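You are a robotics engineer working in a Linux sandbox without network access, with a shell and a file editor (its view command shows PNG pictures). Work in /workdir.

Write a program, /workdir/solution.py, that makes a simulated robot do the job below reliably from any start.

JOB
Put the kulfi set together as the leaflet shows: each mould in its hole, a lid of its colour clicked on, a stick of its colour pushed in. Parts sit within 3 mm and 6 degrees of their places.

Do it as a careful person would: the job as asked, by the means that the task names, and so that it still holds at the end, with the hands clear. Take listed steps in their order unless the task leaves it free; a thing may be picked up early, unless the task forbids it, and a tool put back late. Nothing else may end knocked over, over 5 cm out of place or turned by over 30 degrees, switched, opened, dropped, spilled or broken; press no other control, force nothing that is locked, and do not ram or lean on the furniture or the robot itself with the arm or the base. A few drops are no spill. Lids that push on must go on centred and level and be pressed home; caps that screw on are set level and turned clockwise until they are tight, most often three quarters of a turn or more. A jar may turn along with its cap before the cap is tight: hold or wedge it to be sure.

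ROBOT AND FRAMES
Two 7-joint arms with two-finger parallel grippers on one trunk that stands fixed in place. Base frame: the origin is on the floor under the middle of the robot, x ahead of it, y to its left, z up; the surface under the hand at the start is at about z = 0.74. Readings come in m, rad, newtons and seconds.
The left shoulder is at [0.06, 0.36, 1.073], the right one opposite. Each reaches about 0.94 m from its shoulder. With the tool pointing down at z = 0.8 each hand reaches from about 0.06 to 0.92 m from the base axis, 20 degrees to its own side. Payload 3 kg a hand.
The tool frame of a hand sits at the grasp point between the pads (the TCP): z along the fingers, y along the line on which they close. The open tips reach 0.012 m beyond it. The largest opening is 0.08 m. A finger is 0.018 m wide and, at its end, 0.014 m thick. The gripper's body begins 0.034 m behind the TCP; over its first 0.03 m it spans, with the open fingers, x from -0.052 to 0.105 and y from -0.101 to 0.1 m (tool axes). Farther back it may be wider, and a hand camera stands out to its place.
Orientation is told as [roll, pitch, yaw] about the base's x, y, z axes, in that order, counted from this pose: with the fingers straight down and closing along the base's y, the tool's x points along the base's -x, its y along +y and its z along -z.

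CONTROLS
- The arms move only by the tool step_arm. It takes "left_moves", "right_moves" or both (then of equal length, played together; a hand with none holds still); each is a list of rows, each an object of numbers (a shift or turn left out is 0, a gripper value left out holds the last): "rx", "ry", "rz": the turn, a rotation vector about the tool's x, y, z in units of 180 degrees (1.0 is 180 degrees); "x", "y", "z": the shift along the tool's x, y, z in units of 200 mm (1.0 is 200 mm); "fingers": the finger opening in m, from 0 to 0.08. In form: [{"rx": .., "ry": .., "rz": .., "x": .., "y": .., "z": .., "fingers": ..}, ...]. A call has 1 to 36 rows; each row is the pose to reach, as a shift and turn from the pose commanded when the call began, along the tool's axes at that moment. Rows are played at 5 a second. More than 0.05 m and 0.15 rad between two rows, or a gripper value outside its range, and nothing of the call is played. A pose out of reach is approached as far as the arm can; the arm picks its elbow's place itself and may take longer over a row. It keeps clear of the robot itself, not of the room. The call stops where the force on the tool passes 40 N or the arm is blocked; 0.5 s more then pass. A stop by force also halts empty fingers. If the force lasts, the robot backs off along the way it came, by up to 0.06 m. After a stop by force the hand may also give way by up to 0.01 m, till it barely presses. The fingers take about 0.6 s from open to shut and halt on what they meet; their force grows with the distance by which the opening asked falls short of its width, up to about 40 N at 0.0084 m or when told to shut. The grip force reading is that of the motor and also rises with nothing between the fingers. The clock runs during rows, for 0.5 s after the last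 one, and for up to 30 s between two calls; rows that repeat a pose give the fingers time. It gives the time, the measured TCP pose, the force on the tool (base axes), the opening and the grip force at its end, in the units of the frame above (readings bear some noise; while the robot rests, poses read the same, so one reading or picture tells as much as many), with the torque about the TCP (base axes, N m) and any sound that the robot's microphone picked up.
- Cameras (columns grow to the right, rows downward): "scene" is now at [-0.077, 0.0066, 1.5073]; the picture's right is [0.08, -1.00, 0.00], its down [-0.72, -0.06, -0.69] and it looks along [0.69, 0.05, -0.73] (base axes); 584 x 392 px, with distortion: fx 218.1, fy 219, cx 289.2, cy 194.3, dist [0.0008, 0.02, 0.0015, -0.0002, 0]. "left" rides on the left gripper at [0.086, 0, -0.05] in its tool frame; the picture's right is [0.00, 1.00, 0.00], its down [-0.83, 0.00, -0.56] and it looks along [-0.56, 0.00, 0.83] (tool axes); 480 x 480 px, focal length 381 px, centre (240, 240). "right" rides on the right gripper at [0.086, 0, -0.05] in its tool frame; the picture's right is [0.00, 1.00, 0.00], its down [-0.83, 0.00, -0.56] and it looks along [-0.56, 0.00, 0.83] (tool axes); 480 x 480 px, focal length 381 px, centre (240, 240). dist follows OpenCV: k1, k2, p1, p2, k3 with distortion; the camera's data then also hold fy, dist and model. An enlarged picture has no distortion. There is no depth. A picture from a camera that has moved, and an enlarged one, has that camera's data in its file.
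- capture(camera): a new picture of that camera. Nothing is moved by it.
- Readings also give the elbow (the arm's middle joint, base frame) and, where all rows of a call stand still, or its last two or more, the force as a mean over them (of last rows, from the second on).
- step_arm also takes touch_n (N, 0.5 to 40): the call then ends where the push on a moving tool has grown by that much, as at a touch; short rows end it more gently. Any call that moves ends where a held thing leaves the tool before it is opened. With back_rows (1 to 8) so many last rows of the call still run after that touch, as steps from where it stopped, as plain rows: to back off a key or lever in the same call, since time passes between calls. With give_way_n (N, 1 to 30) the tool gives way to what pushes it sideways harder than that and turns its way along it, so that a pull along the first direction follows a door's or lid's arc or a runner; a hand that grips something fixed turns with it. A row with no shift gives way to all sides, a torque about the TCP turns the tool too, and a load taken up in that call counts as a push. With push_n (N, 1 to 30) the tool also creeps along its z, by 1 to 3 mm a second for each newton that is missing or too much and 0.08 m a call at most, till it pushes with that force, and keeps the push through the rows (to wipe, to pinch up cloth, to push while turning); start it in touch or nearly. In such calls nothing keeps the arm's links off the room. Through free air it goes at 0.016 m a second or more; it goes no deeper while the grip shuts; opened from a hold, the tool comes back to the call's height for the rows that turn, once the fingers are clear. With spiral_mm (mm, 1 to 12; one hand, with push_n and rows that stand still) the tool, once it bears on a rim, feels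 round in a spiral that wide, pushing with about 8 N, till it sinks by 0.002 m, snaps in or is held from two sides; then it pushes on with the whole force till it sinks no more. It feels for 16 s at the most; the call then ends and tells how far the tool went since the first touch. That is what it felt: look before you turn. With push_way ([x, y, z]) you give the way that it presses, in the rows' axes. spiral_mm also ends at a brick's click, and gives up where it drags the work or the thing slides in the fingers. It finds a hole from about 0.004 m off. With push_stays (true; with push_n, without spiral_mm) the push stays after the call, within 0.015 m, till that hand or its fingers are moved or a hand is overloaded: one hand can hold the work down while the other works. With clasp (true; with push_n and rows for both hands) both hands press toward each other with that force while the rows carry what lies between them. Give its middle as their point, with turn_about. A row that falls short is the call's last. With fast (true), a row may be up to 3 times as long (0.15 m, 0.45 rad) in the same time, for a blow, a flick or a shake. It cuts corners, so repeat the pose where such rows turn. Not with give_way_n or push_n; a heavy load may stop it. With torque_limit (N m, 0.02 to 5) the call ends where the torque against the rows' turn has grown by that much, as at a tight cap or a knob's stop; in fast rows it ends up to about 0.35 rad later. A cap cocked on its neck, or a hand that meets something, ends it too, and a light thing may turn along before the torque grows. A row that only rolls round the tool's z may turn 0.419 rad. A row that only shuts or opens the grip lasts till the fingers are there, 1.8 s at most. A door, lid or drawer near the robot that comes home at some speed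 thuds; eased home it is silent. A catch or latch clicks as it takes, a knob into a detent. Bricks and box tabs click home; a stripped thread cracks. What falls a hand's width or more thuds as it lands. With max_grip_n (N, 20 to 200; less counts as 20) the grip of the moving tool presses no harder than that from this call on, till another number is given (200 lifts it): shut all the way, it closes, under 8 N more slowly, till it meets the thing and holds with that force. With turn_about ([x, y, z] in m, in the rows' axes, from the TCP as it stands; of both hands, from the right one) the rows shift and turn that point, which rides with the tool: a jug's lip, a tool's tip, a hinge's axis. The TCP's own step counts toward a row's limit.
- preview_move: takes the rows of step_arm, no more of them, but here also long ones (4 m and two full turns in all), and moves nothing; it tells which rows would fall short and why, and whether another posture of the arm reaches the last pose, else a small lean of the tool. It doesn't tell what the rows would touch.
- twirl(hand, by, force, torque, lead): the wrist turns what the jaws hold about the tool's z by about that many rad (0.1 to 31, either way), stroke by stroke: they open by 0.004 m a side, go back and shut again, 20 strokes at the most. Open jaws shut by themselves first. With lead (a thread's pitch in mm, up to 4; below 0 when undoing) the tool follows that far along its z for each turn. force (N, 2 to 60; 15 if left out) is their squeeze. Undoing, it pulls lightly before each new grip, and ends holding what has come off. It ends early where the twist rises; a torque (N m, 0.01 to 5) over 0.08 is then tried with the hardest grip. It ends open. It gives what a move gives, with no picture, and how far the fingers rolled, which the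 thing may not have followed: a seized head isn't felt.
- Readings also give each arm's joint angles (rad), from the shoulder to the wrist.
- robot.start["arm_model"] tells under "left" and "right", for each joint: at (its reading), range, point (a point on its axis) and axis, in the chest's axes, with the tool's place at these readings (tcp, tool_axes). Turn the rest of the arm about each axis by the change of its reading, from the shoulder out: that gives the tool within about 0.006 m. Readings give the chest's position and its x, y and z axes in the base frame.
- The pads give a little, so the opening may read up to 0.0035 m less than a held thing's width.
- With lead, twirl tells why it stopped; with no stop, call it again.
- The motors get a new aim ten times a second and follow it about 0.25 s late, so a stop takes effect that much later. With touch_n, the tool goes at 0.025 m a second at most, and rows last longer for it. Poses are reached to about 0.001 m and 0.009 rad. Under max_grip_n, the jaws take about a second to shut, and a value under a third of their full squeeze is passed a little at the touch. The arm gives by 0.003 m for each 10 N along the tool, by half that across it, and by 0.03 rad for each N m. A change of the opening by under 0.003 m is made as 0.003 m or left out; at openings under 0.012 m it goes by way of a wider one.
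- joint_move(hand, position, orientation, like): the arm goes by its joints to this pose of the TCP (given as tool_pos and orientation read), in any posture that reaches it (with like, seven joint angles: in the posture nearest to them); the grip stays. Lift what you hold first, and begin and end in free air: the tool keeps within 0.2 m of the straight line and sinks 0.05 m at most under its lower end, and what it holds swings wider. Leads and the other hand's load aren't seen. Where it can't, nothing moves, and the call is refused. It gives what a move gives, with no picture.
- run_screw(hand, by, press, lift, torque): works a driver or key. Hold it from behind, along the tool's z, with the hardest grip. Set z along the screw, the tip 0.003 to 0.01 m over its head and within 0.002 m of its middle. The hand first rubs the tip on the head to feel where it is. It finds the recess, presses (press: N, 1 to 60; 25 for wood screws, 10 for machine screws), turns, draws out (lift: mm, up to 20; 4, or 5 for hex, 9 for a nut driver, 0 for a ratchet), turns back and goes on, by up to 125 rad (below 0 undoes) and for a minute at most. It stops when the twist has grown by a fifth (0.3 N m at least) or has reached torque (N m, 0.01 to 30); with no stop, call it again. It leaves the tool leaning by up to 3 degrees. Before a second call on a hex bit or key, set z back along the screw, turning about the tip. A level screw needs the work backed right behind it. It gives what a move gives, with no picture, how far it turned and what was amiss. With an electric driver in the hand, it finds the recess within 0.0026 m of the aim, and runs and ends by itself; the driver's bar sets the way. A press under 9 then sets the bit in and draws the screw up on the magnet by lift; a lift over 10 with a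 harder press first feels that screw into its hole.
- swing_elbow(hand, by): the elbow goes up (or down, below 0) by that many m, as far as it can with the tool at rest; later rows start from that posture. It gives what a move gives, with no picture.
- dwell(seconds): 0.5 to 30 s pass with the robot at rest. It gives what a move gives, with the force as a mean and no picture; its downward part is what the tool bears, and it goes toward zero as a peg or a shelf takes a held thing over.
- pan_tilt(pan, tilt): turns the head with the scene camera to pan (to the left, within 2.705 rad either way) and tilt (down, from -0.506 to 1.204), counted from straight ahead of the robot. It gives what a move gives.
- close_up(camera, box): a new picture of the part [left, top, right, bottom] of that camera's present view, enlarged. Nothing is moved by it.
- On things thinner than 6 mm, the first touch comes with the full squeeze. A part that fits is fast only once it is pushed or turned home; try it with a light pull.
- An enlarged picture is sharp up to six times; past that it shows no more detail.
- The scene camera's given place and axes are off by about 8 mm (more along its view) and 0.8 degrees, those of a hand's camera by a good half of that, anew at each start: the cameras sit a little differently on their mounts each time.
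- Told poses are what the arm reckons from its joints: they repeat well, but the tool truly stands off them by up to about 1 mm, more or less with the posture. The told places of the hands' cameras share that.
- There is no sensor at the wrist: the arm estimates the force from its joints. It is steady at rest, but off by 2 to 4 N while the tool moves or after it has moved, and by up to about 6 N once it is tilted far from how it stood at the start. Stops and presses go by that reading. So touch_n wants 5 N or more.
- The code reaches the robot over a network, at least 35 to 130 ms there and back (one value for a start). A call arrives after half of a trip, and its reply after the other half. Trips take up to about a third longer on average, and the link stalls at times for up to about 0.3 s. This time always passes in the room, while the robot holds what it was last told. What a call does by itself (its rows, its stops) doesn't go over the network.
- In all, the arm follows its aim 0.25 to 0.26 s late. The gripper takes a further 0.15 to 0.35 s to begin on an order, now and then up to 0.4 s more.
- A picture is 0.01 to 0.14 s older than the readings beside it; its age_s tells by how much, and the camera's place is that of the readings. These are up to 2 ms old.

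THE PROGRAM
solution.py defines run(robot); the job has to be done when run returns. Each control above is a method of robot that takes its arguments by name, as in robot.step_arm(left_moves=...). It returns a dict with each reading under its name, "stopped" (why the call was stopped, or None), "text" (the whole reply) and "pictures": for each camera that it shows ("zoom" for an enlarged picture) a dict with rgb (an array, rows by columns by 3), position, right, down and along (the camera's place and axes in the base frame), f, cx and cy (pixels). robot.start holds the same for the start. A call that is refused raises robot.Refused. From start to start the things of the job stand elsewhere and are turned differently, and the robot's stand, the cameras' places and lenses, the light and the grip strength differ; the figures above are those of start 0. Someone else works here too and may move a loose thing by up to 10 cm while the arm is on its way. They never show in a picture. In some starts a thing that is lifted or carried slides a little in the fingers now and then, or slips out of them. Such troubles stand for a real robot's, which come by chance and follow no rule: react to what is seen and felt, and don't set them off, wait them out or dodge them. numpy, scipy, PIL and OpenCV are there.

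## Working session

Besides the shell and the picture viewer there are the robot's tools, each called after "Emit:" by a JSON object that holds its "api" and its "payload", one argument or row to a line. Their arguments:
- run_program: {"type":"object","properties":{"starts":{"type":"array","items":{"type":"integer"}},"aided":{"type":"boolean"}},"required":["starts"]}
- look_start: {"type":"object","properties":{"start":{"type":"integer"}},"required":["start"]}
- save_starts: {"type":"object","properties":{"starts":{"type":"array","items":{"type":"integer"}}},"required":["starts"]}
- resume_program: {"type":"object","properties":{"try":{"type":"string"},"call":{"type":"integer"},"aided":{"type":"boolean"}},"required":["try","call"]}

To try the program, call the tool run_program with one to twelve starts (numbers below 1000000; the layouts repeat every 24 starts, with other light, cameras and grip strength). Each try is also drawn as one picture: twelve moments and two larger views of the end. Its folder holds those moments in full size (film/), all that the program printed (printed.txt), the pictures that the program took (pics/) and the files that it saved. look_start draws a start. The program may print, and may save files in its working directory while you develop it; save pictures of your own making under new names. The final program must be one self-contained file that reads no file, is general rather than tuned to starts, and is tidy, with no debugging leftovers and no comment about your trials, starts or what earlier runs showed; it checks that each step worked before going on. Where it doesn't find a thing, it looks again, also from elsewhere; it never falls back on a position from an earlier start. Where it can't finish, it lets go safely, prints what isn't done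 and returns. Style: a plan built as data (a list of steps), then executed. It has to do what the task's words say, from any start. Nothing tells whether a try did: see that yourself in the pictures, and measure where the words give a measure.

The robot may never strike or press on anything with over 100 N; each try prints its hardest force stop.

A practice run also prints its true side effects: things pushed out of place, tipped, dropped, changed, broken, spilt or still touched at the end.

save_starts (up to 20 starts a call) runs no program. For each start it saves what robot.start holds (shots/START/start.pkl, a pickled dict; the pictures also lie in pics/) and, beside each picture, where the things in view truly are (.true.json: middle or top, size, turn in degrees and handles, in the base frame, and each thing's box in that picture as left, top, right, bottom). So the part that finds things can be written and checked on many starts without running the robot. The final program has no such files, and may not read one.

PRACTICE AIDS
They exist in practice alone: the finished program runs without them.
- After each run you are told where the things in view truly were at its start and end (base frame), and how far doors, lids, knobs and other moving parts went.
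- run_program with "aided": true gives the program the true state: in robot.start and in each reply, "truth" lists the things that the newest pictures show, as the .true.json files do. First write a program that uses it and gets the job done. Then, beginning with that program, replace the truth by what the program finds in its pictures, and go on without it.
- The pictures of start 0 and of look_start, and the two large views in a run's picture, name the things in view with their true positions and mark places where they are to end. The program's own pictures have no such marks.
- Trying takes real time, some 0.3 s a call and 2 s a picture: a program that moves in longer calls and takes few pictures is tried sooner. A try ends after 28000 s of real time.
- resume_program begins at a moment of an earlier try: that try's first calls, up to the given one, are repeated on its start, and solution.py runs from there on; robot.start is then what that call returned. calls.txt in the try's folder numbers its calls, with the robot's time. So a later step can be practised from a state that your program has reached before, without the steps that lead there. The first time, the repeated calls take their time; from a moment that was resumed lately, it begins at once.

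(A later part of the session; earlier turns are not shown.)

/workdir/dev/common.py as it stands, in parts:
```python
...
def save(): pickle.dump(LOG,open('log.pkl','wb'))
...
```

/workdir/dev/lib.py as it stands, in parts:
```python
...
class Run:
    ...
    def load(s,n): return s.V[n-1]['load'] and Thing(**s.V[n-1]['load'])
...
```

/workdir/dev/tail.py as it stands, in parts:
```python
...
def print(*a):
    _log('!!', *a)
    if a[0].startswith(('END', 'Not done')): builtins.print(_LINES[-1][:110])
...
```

View /workdir/pics/ends.png

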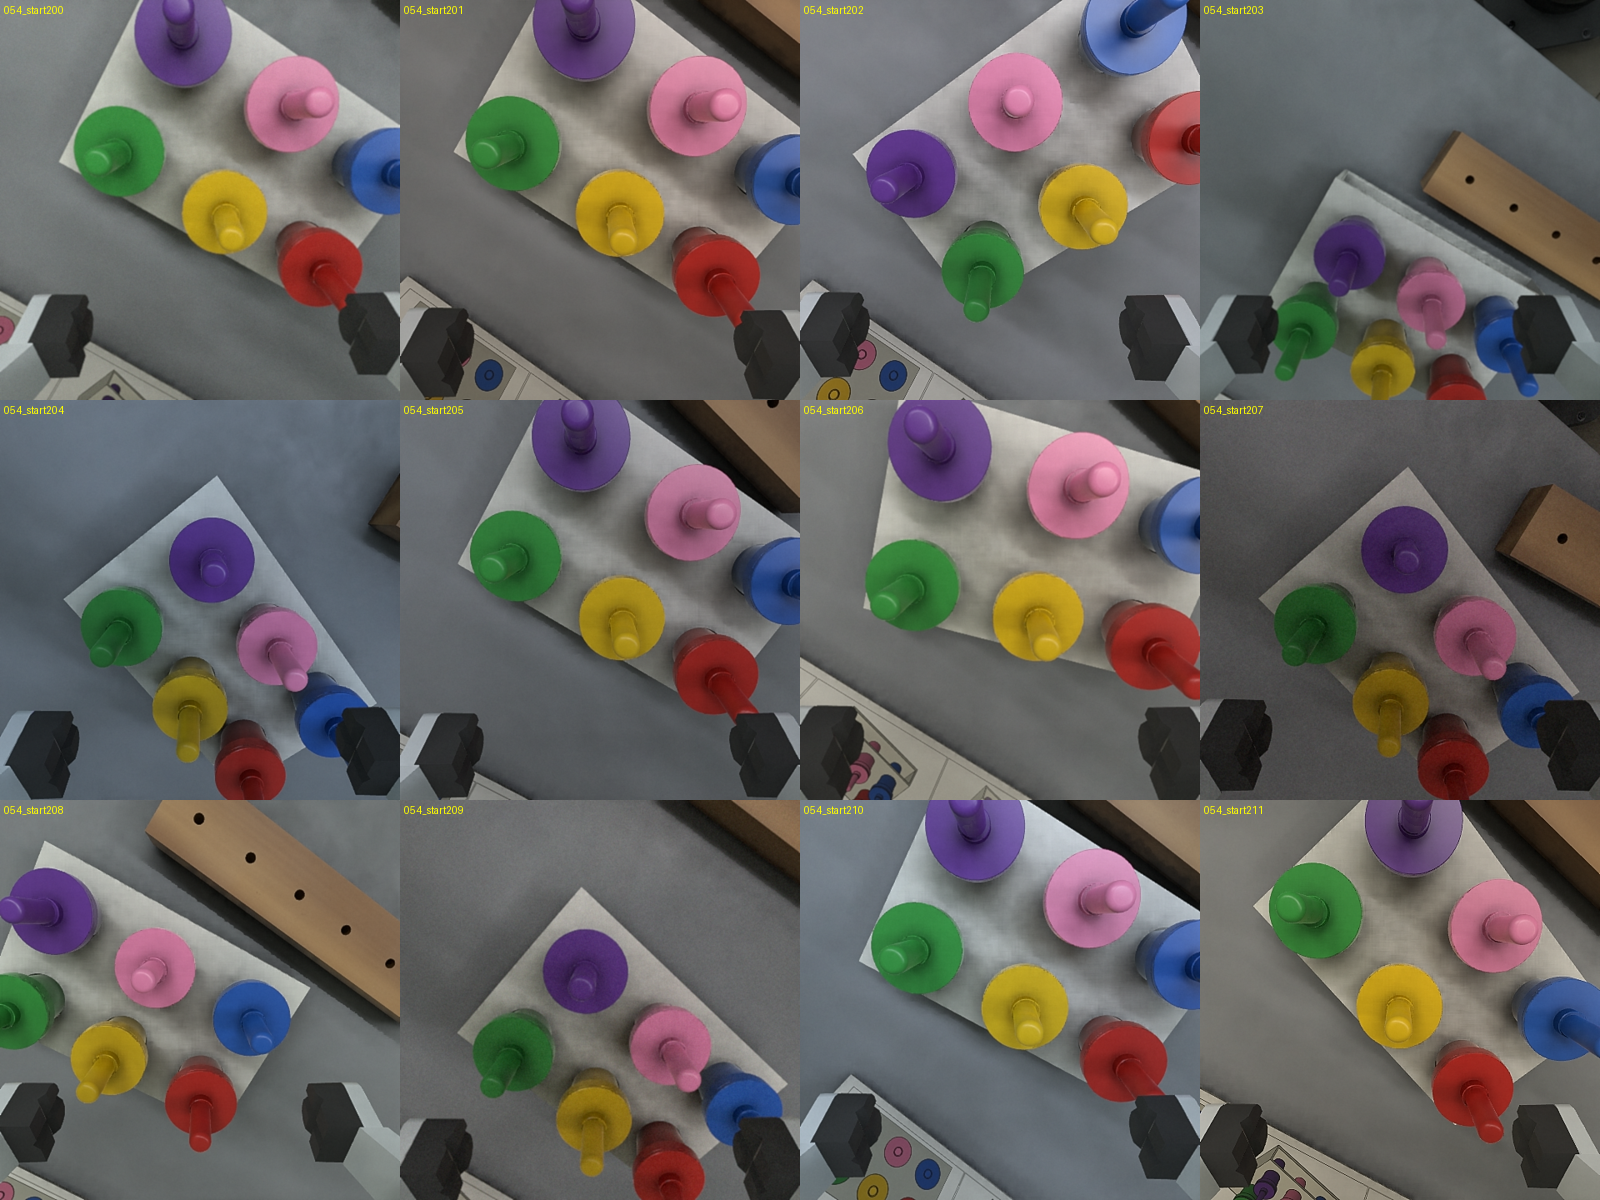

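Emit:
{"api": "run_program", "payload": {
  "starts": [212,213,214,215,216,217,218,219,220,221,222,223]
}}

```text
start 212: the program ran to its end; ended at 799 s after 466 calls; force stops 0; side effects: none; picture: runs/055_start212/film.png
truly, at the start (base frame, m): kulfi stand middle [0.742, 0.07, 0.765], turned 160.0 degrees; red mould middle [0.688, 0.232, 0.78], turned 34.0 degrees; red stick middle [0.548, 0.08, 0.791], turned -95.0 degrees; yellow mould middle [0.655, 0.313, 0.78], turned -161.0 degrees; yellow stick middle [0.559, 0.214, 0.791], turned -95.0 degrees; green mould middle [0.85, 0.352, 0.78], turned 137.0 degrees; green stick middle [0.544, 0.035, 0.791], turned -95.0 degrees; blue mould middle [0.62, 0.46, 0.78], turned 83.0 degrees; blue stick middle [0.552, 0.125, 0.791], turned -95.0 degrees; pink mould middle [0.489, 0.323, 0.78], turned 179.0 degrees; pink stick middle [0.541, -0.01, 0.791], turned -95.0 degrees; purple mould middle [0.459, 0.186, 0.78], turned -148.0 degrees; purple stick middle [0.555, 0.169, 0.791], turned -95.0 degrees; red lid middle [0.834, -0.202, 0.749], turned -151.0 degrees; yellow lid middle [0.81, -0.109, 0.749], turned 137.0 degrees; green lid middle [0.5, -0.199, 0.749], turned 172.0 degrees
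truly, at the end (base frame, m): kulfi stand middle [0.696, 0.025, 0.765], turned 110.0 degrees; red mould middle [0.707, 0.103, 0.788], turned 35.0 degrees; red stick middle [0.707, 0.103, 0.826], turned -84.0 degrees; yellow mould middle [0.729, 0.036, 0.788], turned -178.0 degrees; yellow stick middle [0.729, 0.036, 0.826], turned -104.0 degrees; green mould middle [0.753, -0.029, 0.788], turned 119.0 degrees; green stick middle [0.754, -0.03, 0.826], turned -104.0 degrees; blue mould middle [0.64, 0.079, 0.788], turned 6.0 degrees; blue stick middle [0.64, 0.078, 0.826], turned -95.0 degrees; pink mould middle [0.664, 0.013, 0.788], turned 118.0 degrees; pink stick middle [0.664, 0.014, 0.826], turned -94.0 degrees; purple mould middle [0.686, -0.053, 0.788], turned 153.0 degrees; purple stick middle [0.687, -0.053, 0.826], turned -105.0 degrees; red lid middle [0.707, 0.103, 0.829], turned -125.0 degrees; yellow lid middle [0.729, 0.036, 0.829], turned 156.0 degrees; green lid middle [0.753, -0.029, 0.829], turned 173.0 degrees
The kulfi set is put together.

start 213: the program ran to its end; ended at 1056 s after 590 calls; force stops 0; side effects: none; picture: runs/055_start213/film.png
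truly, at the start (base frame, m): kulfi stand middle [0.826, 0.119, 0.765], turned -6.0 degrees; red mould middle [0.601, 0.44, 0.78], turned 107.0 degrees; red stick middle [0.62, 0.192, 0.791], turned -87.0 degrees; yellow mould middle [0.785, 0.295, 0.78], turned 136.0 degrees; yellow stick middle [0.613, 0.326, 0.791], turned -87.0 degrees; green mould middle [0.678, 0.511, 0.78], turned 107.0 degrees; green stick middle [0.623, 0.147, 0.791], turned -87.0 degrees; blue mould middle [0.888, 0.278, 0.78], turned -178.0 degrees; blue stick middle [0.618, 0.237, 0.791], turned -87.0 degrees; pink mould middle [0.907, 0.416, 0.78], turned 166.0 degrees; pink stick middle [0.625, 0.102, 0.791], turned -87.0 degrees; purple mould middle [0.7, 0.432, 0.78], turned 159.0 degrees; purple stick middle [0.616, 0.282, 0.791], turned -87.0 degrees; red lid middle [0.647, -0.183, 0.749], turned 94.0 degrees; yellow lid middle [0.676, -0.084, 0.749], turned 68.0 degrees; green lid middle [0.64, 0.014, 0.749], turned 121.0 degrees
truly, at the end (base frame, m): kulfi stand middle [0.724, -0.015, 0.765], turned 64.0 degrees; red mould middle [0.786, 0.034, 0.788], turned 167.0 degrees; red stick middle [0.619, 0.191, 0.791], turned -87.0 degrees; yellow mould middle [0.755, -0.031, 0.788], turned 126.0 degrees; yellow stick middle [0.613, 0.326, 0.791], turned -87.0 degrees; green mould middle [0.697, 0.194, 0.757], turned 12.0 degrees; green stick middle [0.622, 0.147, 0.791], turned -87.0 degrees; blue mould middle [0.721, 0.064, 0.788], turned 113.0 degrees; blue stick middle [0.617, 0.236, 0.791], turned -87.0 degrees; pink mould middle [0.692, 0.001, 0.788], turned 86.0 degrees; pink stick middle [0.624, 0.104, 0.791], turned -87.0 degrees; purple mould middle [0.661, -0.062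, 0.788], turned 118.0 degrees; purple stick middle [0.616, 0.281, 0.791], turned -87.0 degrees; red lid middle [0.647, -0.183, 0.749], turned 94.0 degrees; yellow lid middle [0.739, -0.332, 0.749], turned 2.0 degrees; green lid middle [0.618, -0.299, 0.749], turned 96.0 degrees
draw the stand into reach: the yellow lid slipped out of the fingers
fit the green mould: the green mould slipped out of the fingers
fit the green mould: found no way to bring the green mould to its seat
fit the green mould: found no way to bring the green mould to its seat
fit the green mould: found no way to bring the green mould to its seat
fit the green mould: found no way to bring the green mould to its seat
fit the green mould: found no way to bring the green mould to its seat
fit the green mould: found no way to bring the green mould to its seat
fit the green mould: found no way to bring the green mould to its seat
fit the green mould: found no way to bring the green mould to its seat
fit the green mould: found no way to bring the green mould to its seat
Not done: fit the green mould; fit the green lid; fit the yellow lid; fit the red lid; fit the purple lid; fit the pink lid; fit the blue lid; fit the green stick; fit the yellow stick; fit the red stick; fit the purple stick; fit the pink stick; fit the blue stick; check the finished set

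start 214: the program ran to its end; ended at 818 s after 472 calls; force stops 0; side effects: none; picture: runs/055_start214/film.png
truly, at the start (base frame, m): kulfi stand middle [0.752, -0.053, 0.765], turned -148.0 degrees; red mould middle [0.524, 0.272, 0.78], turned -116.0 degrees; red stick middle [0.502, -0.085, 0.791], turned -94.0 degrees; yellow mould middle [0.742, 0.103, 0.78], turned 11.0 degrees; yellow stick middle [0.511, 0.05, 0.791], turned -94.0 degrees; green mould middle [0.737, 0.176, 0.78], turned 44.0 degrees; green stick middle [0.499, -0.13, 0.791], turned -94.0 degrees; blue mould middle [0.613, 0.172, 0.78], turned -111.0 degrees; blue stick middle [0.505, -0.04, 0.791], turned -94.0 degrees; pink mould middle [0.503, 0.198, 0.78], turned 14.0 degrees; pink stick middle [0.497, -0.175, 0.791], turned -94.0 degrees; purple mould middle [0.625, 0.335, 0.78], turned -143.0 degrees; purple stick middle [0.508, 0.005, 0.791], turned -94.0 degrees; red lid middle [0.721, -0.39, 0.749], turned -168.0 degrees; yellow lid middle [0.55, -0.379, 0.749], turned 55.0 degrees; green lid middle [0.697, -0.23, 0.749], turned 44.0 degrees
truly, at the end (base frame, m): kulfi stand middle [0.677, -0.052, 0.765], turned -129.0 degrees; red mould middle [0.748, -0.02, 0.788], turned -135.0 degrees; red stick middle [0.748, -0.02, 0.826], turned -103.0 degrees; yellow mould middle [0.705, -0.074, 0.788], turned -10.0 degrees; yellow stick middle [0.705, -0.074, 0.826], turned -114.0 degrees; green mould middle [0.661, -0.128, 0.788], turned 24.0 degrees; green stick middle [0.661, -0.128, 0.826], turned -93.0 degrees; blue mould middle [0.694, 0.025, 0.788], turned -110.0 degrees; blue stick middle [0.694, 0.025, 0.826], turned -84.0 degrees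; pink mould middle [0.649, -0.03, 0.788], turned -39.0 degrees; pink stick middle [0.649, -0.031, 0.826], turned -73.0 degrees; purple mould middle [0.606, -0.084, 0.788], turned -173.0 degrees; purple stick middle [0.607, -0.084, 0.826], turned -103.0 degrees; red lid middle [0.748, -0.02, 0.829], turned -118.0 degrees; yellow lid middle [0.705, -0.074, 0.829], turned 105.0 degrees; green lid middle [0.661, -0.128, 0.829], turned 52.0 degrees
fit the pink mould: the pink mould is not where it was
The kulfi set is put together.

start 215: the program ran to its end; ended at 782 s after 439 calls; force stops 0; side effects: none; picture: runs/055_start215/film.png
truly, at the start (base frame, m): kulfi stand middle [0.787, 0.004, 0.765], turned 16.0 degrees; red mould middle [0.667, 0.161, 0.78], turned 39.0 degrees; red stick middle [0.579, -0.024, 0.791], turned -90.0 degrees; yellow mould middle [0.861, 0.182, 0.78], turned 32.0 degrees; yellow stick middle [0.579, 0.111, 0.791], turned -90.0 degrees; green mould middle [0.54, 0.282, 0.78], turned 95.0 degrees; green stick middle [0.579, -0.069, 0.791], turned -90.0 degrees; blue mould middle [0.627, 0.265, 0.78], turned -93.0 degrees; blue stick middle [0.579, 0.021, 0.791], turned -90.0 degrees; pink mould middle [0.799, 0.317, 0.78], turned 112.0 degrees; pink stick middle [0.579, -0.114, 0.791], turned -90.0 degrees; purple mould middle [0.65, 0.359, 0.78], turned -74.0 degrees; purple stick middle [0.579, 0.066, 0.791], turned -90.0 degrees; red lid middle [0.601, -0.207, 0.749], turned -71.0 degrees; yellow lid middle [0.865, -0.393, 0.749], turned -119.0 degrees; green lid middle [0.835, -0.256, 0.749], turned 151.0 degrees
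truly, at the end (base frame, m): kulfi stand middle [0.713, 0.005, 0.765], turned 96.0 degrees; red mould middle [0.741, 0.078, 0.788], turned 61.0 degrees; red stick middle [0.742, 0.078, 0.826], turned -80.0 degrees; yellow mould middle [0.748, 0.008, 0.788], turned -20.0 degrees; yellow stick middle [0.748, 0.007, 0.826], turned -90.0 degrees; green mould middle [0.756, -0.061, 0.788], turned 94.0 degrees; green stick middle [0.756, -0.061, 0.826], turned -90.0 degrees; blue mould middle [0.671, 0.07, 0.788], turned -82.0 degrees; blue stick middle [0.672, 0.07, 0.826], turned -90.0 degrees; pink mould middle [0.678, 0.001, 0.788], turned 115.0 degrees; pink stick middle [0.678, 0.002, 0.826], turned -89.0 degrees; purple mould middle [0.687, -0.069, 0.788], turned -61.0 degrees; purple stick middle [0.687, -0.069, 0.826], turned -100.0 degrees; red lid middle [0.741, 0.078, 0.829], turned -60.0 degrees; yellow lid middle [0.748, 0.008, 0.829], turned -79.0 degrees; green lid middle [0.756, -0.061, 0.829], turned -168.0 degrees
The kulfi set is put together.

start 216: the program ran to its end; ended at 792 s after 466 calls; force stops 0; side effects: none; picture: runs/055_start216/film.png
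truly, at the start (base frame, m): kulfi stand middle [0.727, 0.125, 0.765], turned 165.0 degrees; red mould middle [0.816, 0.292, 0.78], turned -116.0 degrees; red stick middle [0.501, 0.108, 0.791], turned -85.0 degrees; yellow mould middle [0.625, 0.464, 0.78], turned -18.0 degrees; yellow stick middle [0.49, 0.242, 0.791], turned -85.0 degrees; green mould middle [0.551, 0.482, 0.78], turned -22.0 degrees; green stick middle [0.504, 0.063, 0.791], turned -85.0 degrees; blue mould middle [0.726, 0.268, 0.78], turned 44.0 degrees; blue stick middle [0.497, 0.153, 0.791], turned -85.0 degrees; pink mould middle [0.567, 0.327, 0.78], turned 30.0 degrees; pink stick middle [0.508, 0.018, 0.791], turned -85.0 degrees; purple mould middle [0.778, 0.383, 0.78], turned -51.0 degrees; purple stick middle [0.493, 0.198, 0.791], turned -85.0 degrees; red lid middle [0.65, -0.173, 0.749], turned -175.0 degrees; yellow lid middle [0.502, -0.179, 0.749], turned -103.0 degrees; green lid middle [0.781, -0.273, 0.749], turned 92.0 degrees
truly, at the end (base frame, m): kulfi stand middle [0.666, 0.065, 0.765], turned 126.0 degrees; red mould middle [0.654, 0.141, 0.788], turned -122.0 degrees; red stick middle [0.654, 0.141, 0.826], turned -85.0 degrees; yellow mould middle [0.694, 0.085, 0.788], turned -58.0 degrees; yellow stick middle [0.694, 0.085, 0.826], turned -96.0 degrees; green mould middle [0.735, 0.028, 0.788], turned -60.0 degrees; green stick middle [0.736, 0.028, 0.826], turned -76.0 degrees; blue mould middle [0.597, 0.101, 0.788], turned 2.0 degrees; blue stick middle [0.597, 0.1, 0.826], turned -86.0 degrees; pink mould middle [0.638, 0.045, 0.788], turned 15.0 degrees; pink stick middle [0.638, 0.044, 0.826], turned -75.0 degrees; purple mould middle [0.679,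 -0.012, 0.788], turned -103.0 degrees; purple stick middle [0.68, -0.012, 0.826], turned -115.0 degrees; red lid middle [0.654, 0.141, 0.829], turned -154.0 degrees; yellow lid middle [0.694, 0.085, 0.829], turned -93.0 degrees; green lid middle [0.735, 0.028, 0.829], turned 124.0 degrees
The kulfi set is put together.

start 217: the program ran to its end; ended at 810 s after 485 calls; force stops 0; side effects: none; picture: runs/055_start217/film.png
truly, at the start (base frame, m): kulfi stand middle [0.806, 0.019, 0.765], turned 165.0 degrees; red mould middle [0.67, 0.275, 0.78], turned -94.0 degrees; red stick middle [0.575, -0.042, 0.791], turned -98.0 degrees; yellow mould middle [0.649, 0.208, 0.78], turned -179.0 degrees; yellow stick middle [0.595, 0.091, 0.791], turned -98.0 degrees; green mould middle [0.765, 0.188, 0.78], turned 177.0 degrees; green stick middle [0.569, -0.087, 0.791], turned -98.0 degrees; blue mould middle [0.832, 0.335, 0.78], turned -3.0 degrees; blue stick middle [0.582, 0.002, 0.791], turned -98.0 degrees; pink mould middle [0.749, 0.368, 0.78], turned 34.0 degrees; pink stick middle [0.562, -0.131, 0.791], turned -98.0 degrees; purple mould middle [0.569, 0.276, 0.78], turned -96.0 degrees; purple stick middle [0.588, 0.047, 0.791], turned -98.0 degrees; red lid middle [0.897, -0.198, 0.749], turned 156.0 degrees; yellow lid middle [0.928, -0.325, 0.749], turned 140.0 degrees; green lid middle [0.679, -0.141, 0.749], turned -96.0 degrees
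truly, at the end (base frame, m): kulfi stand middle [0.718, 0.005, 0.765], turned -105.0 degrees; red mould middle [0.769, 0.063, 0.788], turned -114.0 degrees; red stick middle [0.769, 0.064, 0.826], turned -88.0 degrees; yellow mould middle [0.752, -0.003, 0.788], turned 170.0 degrees; yellow stick middle [0.753, -0.003, 0.826], turned -108.0 degrees; green mould middle [0.734, -0.071, 0.788], turned 177.0 degrees; green stick middle [0.734, -0.071, 0.826], turned -99.0 degrees; blue mould middle [0.703, 0.082, 0.788], turned 12.0 degrees; blue stick middle [0.703, 0.082, 0.826], turned -118.0 degrees; pink mould middle [0.684, 0.014, 0.788], turned 51.0 degrees; pink stick middle [0.684, 0.013, 0.826], turned -78.0 degrees; purple mould middle [0.665, -0.054, 0.788], turned -115.0 degrees; purple stick middle [0.666, -0.054, 0.826], turned -99.0 degrees; red lid middle [0.769, 0.063, 0.829], turned 175.0 degrees; yellow lid middle [0.752, -0.003, 0.829], turned 168.0 degrees; green lid middle [0.734, -0.071, 0.829], turned -146.0 degrees
fit the pink mould: the pink mould is not where it was
The kulfi set is put together.

start 218: the program ran to its end; ended at 795 s after 458 calls; force stops 0; side effects: none; picture: runs/055_start218/film.png
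truly, at the start (base frame, m): kulfi stand middle [0.789, 0.126, 0.765], turned 97.0 degrees; red mould middle [0.663, 0.267, 0.78], turned -75.0 degrees; red stick middle [0.549, 0.011, 0.791], turned -90.0 degrees; yellow mould middle [0.615, 0.424, 0.78], turned -17.0 degrees; yellow stick middle [0.549, 0.146, 0.791], turned -90.0 degrees; green mould middle [0.616, 0.136, 0.78], turned 178.0 degrees; green stick middle [0.549, -0.034, 0.791], turned -90.0 degrees; blue mould middle [0.549, 0.293, 0.78], turned -52.0 degrees; blue stick middle [0.549, 0.056, 0.791], turned -90.0 degrees; pink mould middle [0.477, 0.078, 0.78], turned -174.0 degrees; pink stick middle [0.549, -0.079, 0.791], turned -90.0 degrees; purple mould middle [0.76, 0.3, 0.78], turned 7.0 degrees; purple stick middle [0.549, 0.101, 0.791], turned -90.0 degrees; red lid middle [0.666, -0.163, 0.749], turned -94.0 degrees; yellow lid middle [0.64, -0.237, 0.749], turned -98.0 degrees; green lid middle [0.861, -0.396, 0.749], turned 40.0 degrees
truly, at the end (base frame, m): kulfi stand middle [0.686, -0.008, 0.765], turned 77.0 degrees; red mould middle [0.735, 0.053, 0.788], turned -95.0 degrees; red stick middle [0.735, 0.053, 0.826], turned -80.0 degrees; yellow mould middle [0.72, -0.016, 0.788], turned -49.0 degrees; yellow stick middle [0.72, -0.017, 0.826], turned -90.0 degrees; green mould middle [0.705, -0.084, 0.788], turned 81.0 degrees; green stick middle [0.705, -0.084, 0.826], turned -100.0 degrees; blue mould middle [0.666, 0.068, 0.788], turned -62.0 degrees; blue stick middle [0.667, 0.068, 0.826], turned -80.0 degrees; pink mould middle [0.651, 0.0, 0.788], turned 147.0 degrees; pink stick middle [0.652, 0.0, 0.826], turned -70.0 degrees; purple mould middle [0.635, -0.069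, 0.788], turned -2.0 degrees; purple stick middle [0.635, -0.069, 0.826], turned -101.0 degrees; red lid middle [0.735, 0.053, 0.829], turned -124.0 degrees; yellow lid middle [0.72, -0.016, 0.829], turned -120.0 degrees; green lid middle [0.705, -0.084, 0.829], turned 83.0 degrees
The kulfi set is put together.

start 219: the program ran to its end; ended at 763 s after 437 calls; force stops 0; side effects: none; picture: runs/055_start219/film.png
truly, at the start (base frame, m): kulfi stand middle [0.728, 0.043, 0.765], turned -23.0 degrees; red mould middle [0.721, 0.248, 0.78], turned -168.0 degrees; red stick middle [0.507, -0.035, 0.791], turned -98.0 degrees; yellow mould middle [0.642, 0.313, 0.78], turned -106.0 degrees; yellow stick middle [0.525, 0.099, 0.791], turned -98.0 degrees; green mould middle [0.847, 0.2, 0.78], turned -176.0 degrees; green stick middle [0.501, -0.08, 0.791], turned -98.0 degrees; blue mould middle [0.657, 0.449, 0.78], turned -99.0 degrees; blue stick middle [0.513, 0.01, 0.791], turned -98.0 degrees; pink mould middle [0.672, -0.131, 0.78], turned 97.0 degrees; pink stick middle [0.494, -0.124, 0.791], turned -98.0 degrees; purple mould middle [0.578, 0.193, 0.78], turned 86.0 degrees; purple stick middle [0.519, 0.054, 0.791], turned -98.0 degrees; red lid middle [0.848, -0.289, 0.749], turned 84.0 degrees; yellow lid middle [0.777, -0.143, 0.749], turned 131.0 degrees; green lid middle [0.61, -0.249, 0.749], turned 89.0 degrees
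truly, at the end (base frame, m): kulfi stand middle [0.684, 0.042, 0.765], turned -63.0 degrees; red mould middle [0.683, 0.12, 0.788], turned 171.0 degrees; red stick middle [0.684, 0.12, 0.826], turned -78.0 degrees; yellow mould middle [0.714, 0.058, 0.788], turned -127.0 degrees; yellow stick middle [0.715, 0.057, 0.826], turned -98.0 degrees; green mould middle [0.747, -0.005, 0.788], turned 143.0 degrees; green stick middle [0.747, -0.005, 0.826], turned -78.0 degrees; blue mould middle [0.62, 0.088, 0.788], turned -160.0 degrees; blue stick middle [0.621, 0.088, 0.826], turned -87.0 degrees; pink mould middle [0.652, 0.025, 0.788], turned 111.0 degrees; pink stick middle [0.653, 0.025, 0.826], turned -78.0 degrees; purple mould middle [0.684, -0.036, 0.788], turned 65.0 degrees; purple stick middle [0.684, -0.037, 0.826], turned -118.0 degrees; red lid middle [0.683, 0.12, 0.829], turned 132.0 degrees; yellow lid middle [0.714, 0.058, 0.829], turned 128.0 degrees; green lid middle [0.747, -0.005, 0.829], turned 98.0 degrees
The kulfi set is put together.

start 220: the program ran to its end; ended at 778 s after 451 calls; force stops 0; side effects: none; picture: runs/055_start220/film.png
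truly, at the start (base frame, m): kulfi stand middle [0.705, 0.05, 0.765], turned -90.0 degrees; red mould middle [0.796, 0.372, 0.78], turned -68.0 degrees; red stick middle [0.531, 0.009, 0.791], turned -109.0 degrees; yellow mould middle [0.668, 0.274, 0.78], turned -4.0 degrees; yellow stick middle [0.576, 0.136, 0.791], turned -109.0 degrees; green mould middle [0.653, 0.432, 0.78], turned -40.0 degrees; green stick middle [0.517, -0.034, 0.791], turned -109.0 degrees; blue mould middle [0.546, 0.369, 0.78], turned -64.0 degrees; blue stick middle [0.546, 0.051, 0.791], turned -109.0 degrees; pink mould middle [0.91, 0.275, 0.78], turned 68.0 degrees; pink stick middle [0.502, -0.076, 0.791], turned -109.0 degrees; purple mould middle [0.51, 0.261, 0.78], turned 171.0 degrees; purple stick middle [0.561, 0.094, 0.791], turned -109.0 degrees; red lid middle [0.737, -0.137, 0.749], turned -47.0 degrees; yellow lid middle [0.539, -0.293, 0.749], turned -8.0 degrees; green lid middle [0.52, -0.184, 0.749], turned -142.0 degrees
truly, at the end (base frame, m): kulfi stand middle [0.674, 0.019, 0.765], turned -100.0 degrees; red mould middle [0.721, 0.082, 0.788], turned -100.0 degrees; red stick middle [0.721, 0.082, 0.826], turned -99.0 degrees; yellow mould middle [0.708, 0.012, 0.788], turned -30.0 degrees; yellow stick middle [0.709, 0.012, 0.826], turned -110.0 degrees; green mould middle [0.697, -0.055, 0.788], turned -80.0 degrees; green stick middle [0.697, -0.055, 0.826], turned -120.0 degrees; blue mould middle [0.651, 0.094, 0.788], turned -86.0 degrees; blue stick middle [0.651, 0.094, 0.826], turned -110.0 degrees; pink mould middle [0.64, 0.025, 0.788], turned -26.0 degrees; pink stick middle [0.64, 0.025, 0.826], turned -108.0 degrees; purple mould middle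 [0.628, -0.044, 0.788], turned 170.0 degrees; purple stick middle [0.628, -0.044, 0.826], turned -120.0 degrees; red lid middle [0.721, 0.082, 0.829], turned -89.0 degrees; yellow lid middle [0.708, 0.012, 0.829], turned -5.0 degrees; green lid middle [0.697, -0.055, 0.829], turned -92.0 degrees
The kulfi set is put together.

start 221: the program ran to its end; ended at 896 s after 492 calls; force stops 0; side effects: none; picture: runs/055_start221/film.png
truly, at the start (base frame, m): kulfi stand middle [0.698, 0.034, 0.765], turned -160.0 degrees; red mould middle [0.663, 0.209, 0.78], turned -96.0 degrees; red stick middle [0.506, -0.028, 0.791], turned -93.0 degrees; yellow mould middle [0.52, 0.183, 0.78], turned 174.0 degrees; yellow stick middle [0.514, 0.107, 0.791], turned -93.0 degrees; green mould middle [0.489, 0.271, 0.78], turned 167.0 degrees; green stick middle [0.504, -0.073, 0.791], turned -93.0 degrees; blue mould middle [0.733, 0.313, 0.78], turned 76.0 degrees; blue stick middle [0.509, 0.017, 0.791], turned -93.0 degrees; pink mould middle [0.593, 0.378, 0.78], turned 99.0 degrees; pink stick middle [0.502, -0.118, 0.791], turned -93.0 degrees; purple mould middle [0.785, 0.216, 0.78], turned -19.0 degrees; purple stick middle [0.511, 0.062, 0.791], turned -93.0 degrees; red lid middle [0.718, -0.135, 0.749], turned -105.0 degrees; yellow lid middle [0.677, -0.272, 0.749], turned 120.0 degrees; green lid middle [0.61, -0.138, 0.749], turned 88.0 degrees
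truly, at the end (base frame, m): kulfi stand middle [0.668, 0.019, 0.765], turned -179.0 degrees; red mould middle [0.739, -0.015, 0.788], turned -167.0 degrees; red stick middle [0.739, -0.014, 0.826], turned -83.0 degrees; yellow mould middle [0.668, -0.016, 0.788], turned 135.0 degrees; yellow stick middle [0.668, -0.017, 0.826], turned -104.0 degrees; green mould middle [0.598, -0.017, 0.788], turned 153.0 degrees; green stick middle [0.597, -0.017, 0.826], turned -84.0 degrees; blue mould middle [0.737, 0.055, 0.788], turned 76.0 degrees; blue stick middle [0.738, 0.055, 0.826], turned -133.0 degrees; pink mould middle [0.668, 0.054, 0.788], turned 88.0 degrees; pink stick middle [0.668, 0.053, 0.826], turned -73.0 degrees; purple mould middle [0.597, 0.053, 0.788], turned -27.0 degrees; purple stick middle [0.597, 0.054, 0.826], turned -103.0 degrees; red lid middle [0.739, -0.015, 0.829], turned -125.0 degrees; yellow lid middle [0.668, -0.016, 0.829], turned 114.0 degrees; green lid middle [0.598, -0.017, 0.829], turned 124.0 degrees
fit the green lid: the green lid is not where it was
The kulfi set is put together.

start 222: the program ran to its end; ended at 1117 s after 607 calls; force stops 0; side effects: none; picture: runs/055_start222/film.png
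truly, at the start (base frame, m): kulfi stand middle [0.792, -0.05, 0.765], turned 82.0 degrees; red mould middle [0.568, 0.315, 0.78], turned -6.0 degrees; red stick middle [0.514, 0.086, 0.791], turned -87.0 degrees; yellow mould middle [0.691, 0.296, 0.78], turned -30.0 degrees; yellow stick middle [0.508, 0.221, 0.791], turned -87.0 degrees; green mould middle [0.833, 0.11, 0.78], turned -171.0 degrees; green stick middle [0.516, 0.042, 0.791], turned -87.0 degrees; blue mould middle [0.688, 0.194, 0.78], turned 62.0 degrees; blue stick middle [0.512, 0.131, 0.791], turned -87.0 degrees; pink mould middle [0.644, 0.389, 0.78], turned 163.0 degrees; pink stick middle [0.519, -0.003, 0.791], turned -87.0 degrees; purple mould middle [0.567, 0.436, 0.78], turned 155.0 degrees; purple stick middle [0.51, 0.176, 0.791], turned -87.0 degrees; red lid middle [0.548, -0.335, 0.749], turned 14.0 degrees; yellow lid middle [0.769, -0.357, 0.749], turned 130.0 degrees; green lid middle [0.641, -0.294, 0.749], turned 162.0 degrees
truly, at the end (base frame, m): kulfi stand middle [0.688, -0.005, 0.765], turned 122.0 degrees; red mould middle [0.68, 0.073, 0.788], turned -17.0 degrees; red stick middle [0.68, 0.074, 0.826], turned -97.0 degrees; yellow mould middle [0.718, 0.013, 0.788], turned -53.0 degrees; yellow stick middle [0.718, 0.013, 0.826], turned 46.0 degrees; green mould middle [0.755, -0.046, 0.788], turned 158.0 degrees; green stick middle [0.755, -0.046, 0.826], turned -107.0 degrees; blue mould middle [0.622, 0.036, 0.788], turned 23.0 degrees; blue stick middle [0.622, 0.037, 0.826], turned -97.0 degrees; pink mould middle [0.658, -0.023, 0.788], turned 107.0 degrees; pink stick middle [0.658, -0.023, 0.826], turned -77.0 degrees; purple mould middle [0.696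, -0.083, 0.788], turned 94.0 degrees; purple stick middle [0.697, -0.083, 0.826], turned -107.0 degrees; red lid middle [0.68, 0.073, 0.829], turned 43.0 degrees; yellow lid middle [0.718, 0.013, 0.829], turned 155.0 degrees; green lid middle [0.755, -0.046, 0.829], turned -179.0 degrees
fit the yellow stick: the yellow stick slipped out of the fingers
fit the yellow stick: found no way to bring the yellow stick to its seat
fit the yellow stick: found no way to bring the yellow stick to its seat
The kulfi set is put together.

start 223: the program ran to its end; ended at 750 s after 453 calls; force stops 0; side effects: none; picture: runs/055_start223/film.png
truly, at the start (base frame, m): kulfi stand middle [0.732, 0.074, 0.765], turned -125.0 degrees; red mould middle [0.554, 0.214, 0.78], turned -79.0 degrees; red stick middle [0.52, -0.02, 0.791], turned -103.0 degrees; yellow mould middle [0.691, 0.346, 0.78], turned -134.0 degrees; yellow stick middle [0.551, 0.112, 0.791], turned -103.0 degrees; green mould middle [0.582, 0.429, 0.78], turned 90.0 degrees; green stick middle [0.51, -0.064, 0.791], turned -103.0 degrees; blue mould middle [0.683, 0.251, 0.78], turned -12.0 degrees; blue stick middle [0.53, 0.024, 0.791], turned -103.0 degrees; pink mould middle [0.494, 0.289, 0.78], turned -40.0 degrees; pink stick middle [0.5, -0.108, 0.791], turned -103.0 degrees; purple mould middle [0.739, 0.501, 0.78], turned -57.0 degrees; purple stick middle [0.541, 0.068, 0.791], turned -103.0 degrees; red lid middle [0.796, -0.263, 0.749], turned 79.0 degrees; yellow lid middle [0.636, -0.14, 0.749], turned 147.0 degrees; green lid middle [0.875, -0.338, 0.749], turned 19.0 degrees
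truly, at the end (base frame, m): kulfi stand middle [0.658, 0.015, 0.765], turned -106.0 degrees; red mould middle [0.711, 0.073, 0.788], turned -88.0 degrees; red stick middle [0.711, 0.073, 0.826], turned -93.0 degrees; yellow mould middle [0.692, 0.005, 0.788], turned -153.0 degrees; yellow stick middle [0.693, 0.005, 0.826], turned -112.0 degrees; green mould middle [0.673, -0.062, 0.788], turned 50.0 degrees; green stick middle [0.674, -0.062, 0.826], turned -113.0 degrees; blue mould middle [0.644, 0.092, 0.788], turned -24.0 degrees; blue stick middle [0.644, 0.092, 0.826], turned -122.0 degrees; pink mould middle [0.625, 0.025, 0.788], turned -61.0 degrees; pink stick middle [0.625, 0.025, 0.826], turned -92.0 degrees; purple mould middle [0.605, -0.043, 0.788], turned -97.0 degrees; purple stick middle [0.605, -0.044, 0.826], turned -104.0 degrees; red lid middle [0.711, 0.073, 0.829], turned 59.0 degrees; yellow lid middle [0.692, 0.005, 0.829], turned 177.0 degrees; green lid middle [0.673, -0.062, 0.829], turned 58.0 degrees
The kulfi set is put together.
```

```bash
cd /workdir; cat dev/lib.py; cat dev/lib2.py; ls runs/055_start213/pics | wc -l; ls runs/055_start213/film
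```

```text
import sys,pickle,time,glob,json,os
exec(''.join(open(f).read() for f in sorted(glob.glob('/workdir/src/[a-z]_*.py'))))
np.set_printoptions(precision=2,suppress=True,linewidth=170)
class Run:
    def __init__(s,name):
        s.dir=glob.glob(f'/workdir/runs/{name}*')[0]
        s.V=pickle.load(open(s.dir+'/views.pkl','rb'))
        s.files=[f for f in sorted(glob.glob(s.dir+'/pics/*.png'),key=lambda f:int(os.path.basename(f).split('_')[0])) if not os.path.basename(f).startswith('000_')]
    def view(s,n,mount=None):
        e=s.V[n-1]; f=s.files[n-1]; p=json.load(open(f[:-3]+'json')); p['rgb']=cv2.imread(f)[...,::-1]
        return View(p,(e['mount'].copy() if mount is None else mount),e['gap'],list(s.things(n).values()),s.load(n))
    def mounts(s): return {e['side']:e['mount'].copy() for e in s.V}
    def things(s,n): return {t.name:t for t in (Thing(**d) for d in s.V[n-1]['things'])}
    def load(s,n): return s.V[n-1]['load'] and Thing(**s.V[n-1]['load'])
    def truth(s,n): return s.V[n-1]['truth']
def overlay(v,things,scale=1,reach=0.001,tag=''):
    im=cv2.resize(np.uint8(np.clip(v.rgb*110,0,255))[...,::-1],None,fx=scale,fy=scale,interpolation=cv2.INTER_CUBIC).copy()
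    for t in things:
        if t.kind in('rack','leaflet'): continue
        P,n,o,ok=find_edges(t,v,reach)
        if len(P)==0: continue
        for p,k in zip(v.project(P),ok):
            cv2.circle(im,tuple(np.int32(np.round((p+0.5)*scale-0.5))),1,(255,255,0) if k else (0,0,255),-1)
    im=im[::-1,::-1].copy(); cv2.putText(im,str(tag),(5,im.shape[0]-8),0,0.6,(0,255,255),1)
    return im
def sheet(ims,n=3,name='v'):
    ims=list(ims)
    while len(ims)%n: ims.append(np.zeros_like(ims[0]))
    cv2.imwrite(f'/workdir/dev/{name}.png',np.vstack([np.hstack(ims[i:i+n]) for i in range(0,len(ims),n)]))
# offline dry run of the planning on the things of earlier runs
exec(open('/workdir/dev/lib.py').read())
class FakeRobot:
    start={f'{s}_{k}':v for s,y in(('left',.5),('right',-.5)) for k,v in(('orientation',[0,0,0]),('tool_pos',[.4,y,1.1]),('finger_gap',.08),('joint angles',[0]*7))}
    class Refused(Exception): pass
class Dry(Job):
    def pick(s,g):
        s.log.append(f'pick {g.load.name} {g.cost:.1f}'+('b' if g.width<0.02 and g.load.kind=='lid' else '')); g.hand.load=g.load; g.hand.grasp=g; g.hand.pose=g.pose; s.parts.pop(g.load.key)
    def put_down(s,t):
        s.log.append(f'PUT {t.cost:.1f}'); t.grasp.hand.load=None; s.parts[t.goal.key]=settled(t.goal)
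    def insert(s,t):
        s.log.append(f'ins {t.cost:.1f}'); t.grasp.hand.load=None; s.parts[t.goal.key]=s.seat(t.goal.key); s.home.add(t.goal.key)
    def travel(s,*a): raise StopIteration
def setup(d):
    T=[Thing(**t) for t in pickle.load(open(d+'/things.pkl','rb'))]
    j=Dry(FakeRobot()); j.log=[]; j.stand,j.rack,j.leaflet=T[:3]; j.parts={t.key:t for t in T[3:]}; j.colours=['red','yellow','green','blue','pink','purple']
    r=Run(os.path.basename(d)); M=r.mounts(); n0=next(e['n'] for e in r.V if np.any(e['mount']))
    far=[r.view(e['n'],M[e['side']]) for e in r.V[:n0]]; j.spots=find_spots([v for v in far if v.at[2]>1.19],j.things())
    return j
_psg=plan_stand_grasp
def plan_stand_grasp(stand,shift,twist,hands,things):
    r=_psg(stand,shift,twist,hands,things); LAST[:]=[shift,twist]; return r
LAST=[]
def dry(j):
    for step in make_plan(j.colours)[:-1]:
        try: step.action(j,*step.part)
        except StopIteration:
            j.set_stand(replace(j.stand,foot=j.stand.foot+LAST[0],axes=turn(UP*LAST[1])@j.stand.axes)); j.face_stand(); j.log.append('STAND')
        except Trouble as t: j.log.append('!!!!'+str(t)); break
    out=[]
    for k,l in enumerate(j.log):
        if l.startswith(('PUT','!!')): out.append(j.log[k-1]+' '+l)
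        elif l=='STAND': out.append(l)
        elif l.startswith('ins') and max(float(l.split()[1]),float(j.log[k-1].split()[-1].strip('b')))>0.8: out.append(j.log[k-1]+' '+l)
    return out
def seated(j,key,views):
    for view in views: view.scene=[j.stand]+[j.seat(o) for o in j.home|{key}]
    seat=j.seat(key); part=fit([seat],views,[0.002,0.002,0.002,0.02,0.02,0],(0.003,0.0015,0.001))[0]
    return part.support,length(part.foot-seat.foot)*1e3
def state(r,n):
    j=Job(FakeRobot()); T=list(r.things(n).values()); j.stand,j.rack,j.leaflet=T[:3]; j.parts={t.key:t for t in T[3:]}; j.colours=['red','yellow','green','blue','pink','purple']
    j.home={k for k,t in j.parts.items() if length(t.foot-j.seat(k).foot)<0.003}; return j
def show(name,j,views):
    j.find_stand_again(views)
    print(name,'stand %.2f'%j.stand.support,' | '.join(kind+' '+' '.join(('%.2f'%seated(j,(kind,c),views)[0])+('' if (kind,c) in j.home else '*') for c in j.colours) for kind in KINDS[1:]),flush=True)
def ang(axes):
    y,p,r=Rotation.from_matrix(axes@DOWN).as_euler('ZYX',degrees=True); return f"yaw {y:.0f} tilt {-p:.0f}"
def tell(t): return t and f'{t.grasp.hand.side} cost {t.cost:.1f} (grasp {t.grasp.cost:.1f} m{t.grasp.margin} {ang(t.grasp.pose.axes)} z {t.grasp.pose.at[2]:.4f}) -> {t.goal.foot.round(3)} lean {np.degrees(t.goal.lean):.0f} {ang(t.axes)}'
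def options(j,key):
    G=j.grasps(key,j.things(but=key)); t0=time.time()
    print('  grasps',len(G),min([g.cost for g in G],default=None)); print('  direct',tell(best_transfer(G,j.seat(key),j.round_seat(key)))); print('  detour',tell(j.detour(key)),'%.1fs'%(time.time()-t0))
def full(run,n):
    r=Run(run); j=state(r,n); j.spots=setup(r.dir).spots; return r,j
506
00_0s.png
01_37s.png
02_74s.png
03_126s.png
04_181s.png
05_267s.png
06_338s.png
07_469s.png
08_649s.png
09_803s.png
10_941s.png
11_1056s.png
```

View /workdir/runs/055_start213/film.png

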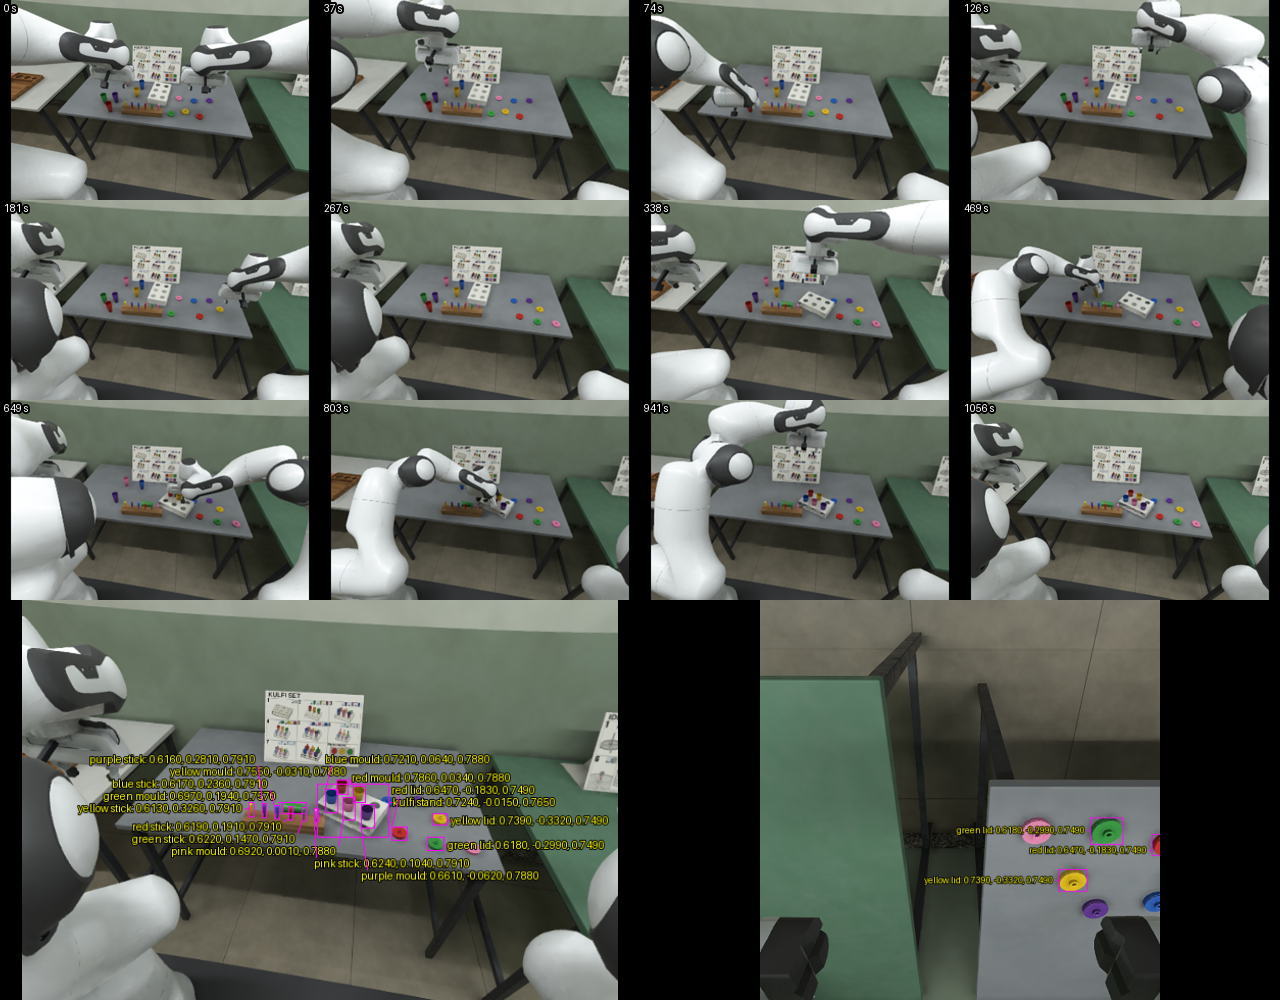

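```bash
cd /workdir; python - <<'EOF'
import glob,json,os,numpy as np
from PIL import Image,ImageDraw
fs=sorted(glob.glob('runs/055_start213/pics/*.png'),key=lambda f:int(os.path.basename(f).split('_')[0]))
P=np.array([0.697,0.194,0.757]); out=[]
for f in fs:
    n=int(os.path.basename(f).split('_')[0])
    if n<200: continue
    j=json.load(open(f[:-3]+'json')); d=P-j['position']; z=d@j['along']; u=np.array([d@j['right'],d@j['down']])/z*j['f']
    if z>0 and abs(u).max()<170: out.append((z,f))
out.sort(); print(out[:12])
im=Image.new('RGB',(1440,960))
for k,(z,f) in enumerate(out[:6]):
    t=Image.open(f).convert('RGB').rotate(180); ImageDraw.Draw(t).text((4,4),os.path.basename(f),fill='yellow'); im.paste(t,(k%3*480,k//3*480))
im.save('dev/v.png')
EOF
```

```text
[(np.float64(0.21363845999999995), 'runs/055_start213/pics/233_left.png'), (np.float64(0.22628246999999999), 'runs/055_start213/pics/227_left.png'), (np.float64(0.24052384999999998), 'runs/055_start213/pics/225_left.png'), (np.float64(0.25260907), 'runs/055_start213/pics/231_left.png'), (np.float64(0.27939104), 'runs/055_start213/pics/229_left.png'), (np.float64(0.28665155999999997), 'runs/055_start213/pics/601_right.png'), (np.float64(0.28722252000000004), 'runs/055_start213/pics/562_right.png'), (np.float64(0.28722457), 'runs/055_start213/pics/374_right.png'), (np.float64(0.28729906), 'runs/055_start213/pics/458_right.png'), (np.float64(0.28733821), 'runs/055_start213/pics/415_right.png'), (np.float64(0.28737297999999994), 'runs/055_start213/pics/642_right.png'), (np.float64(0.33036197), 'runs/055_start213/pics/235_left.png')]
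```

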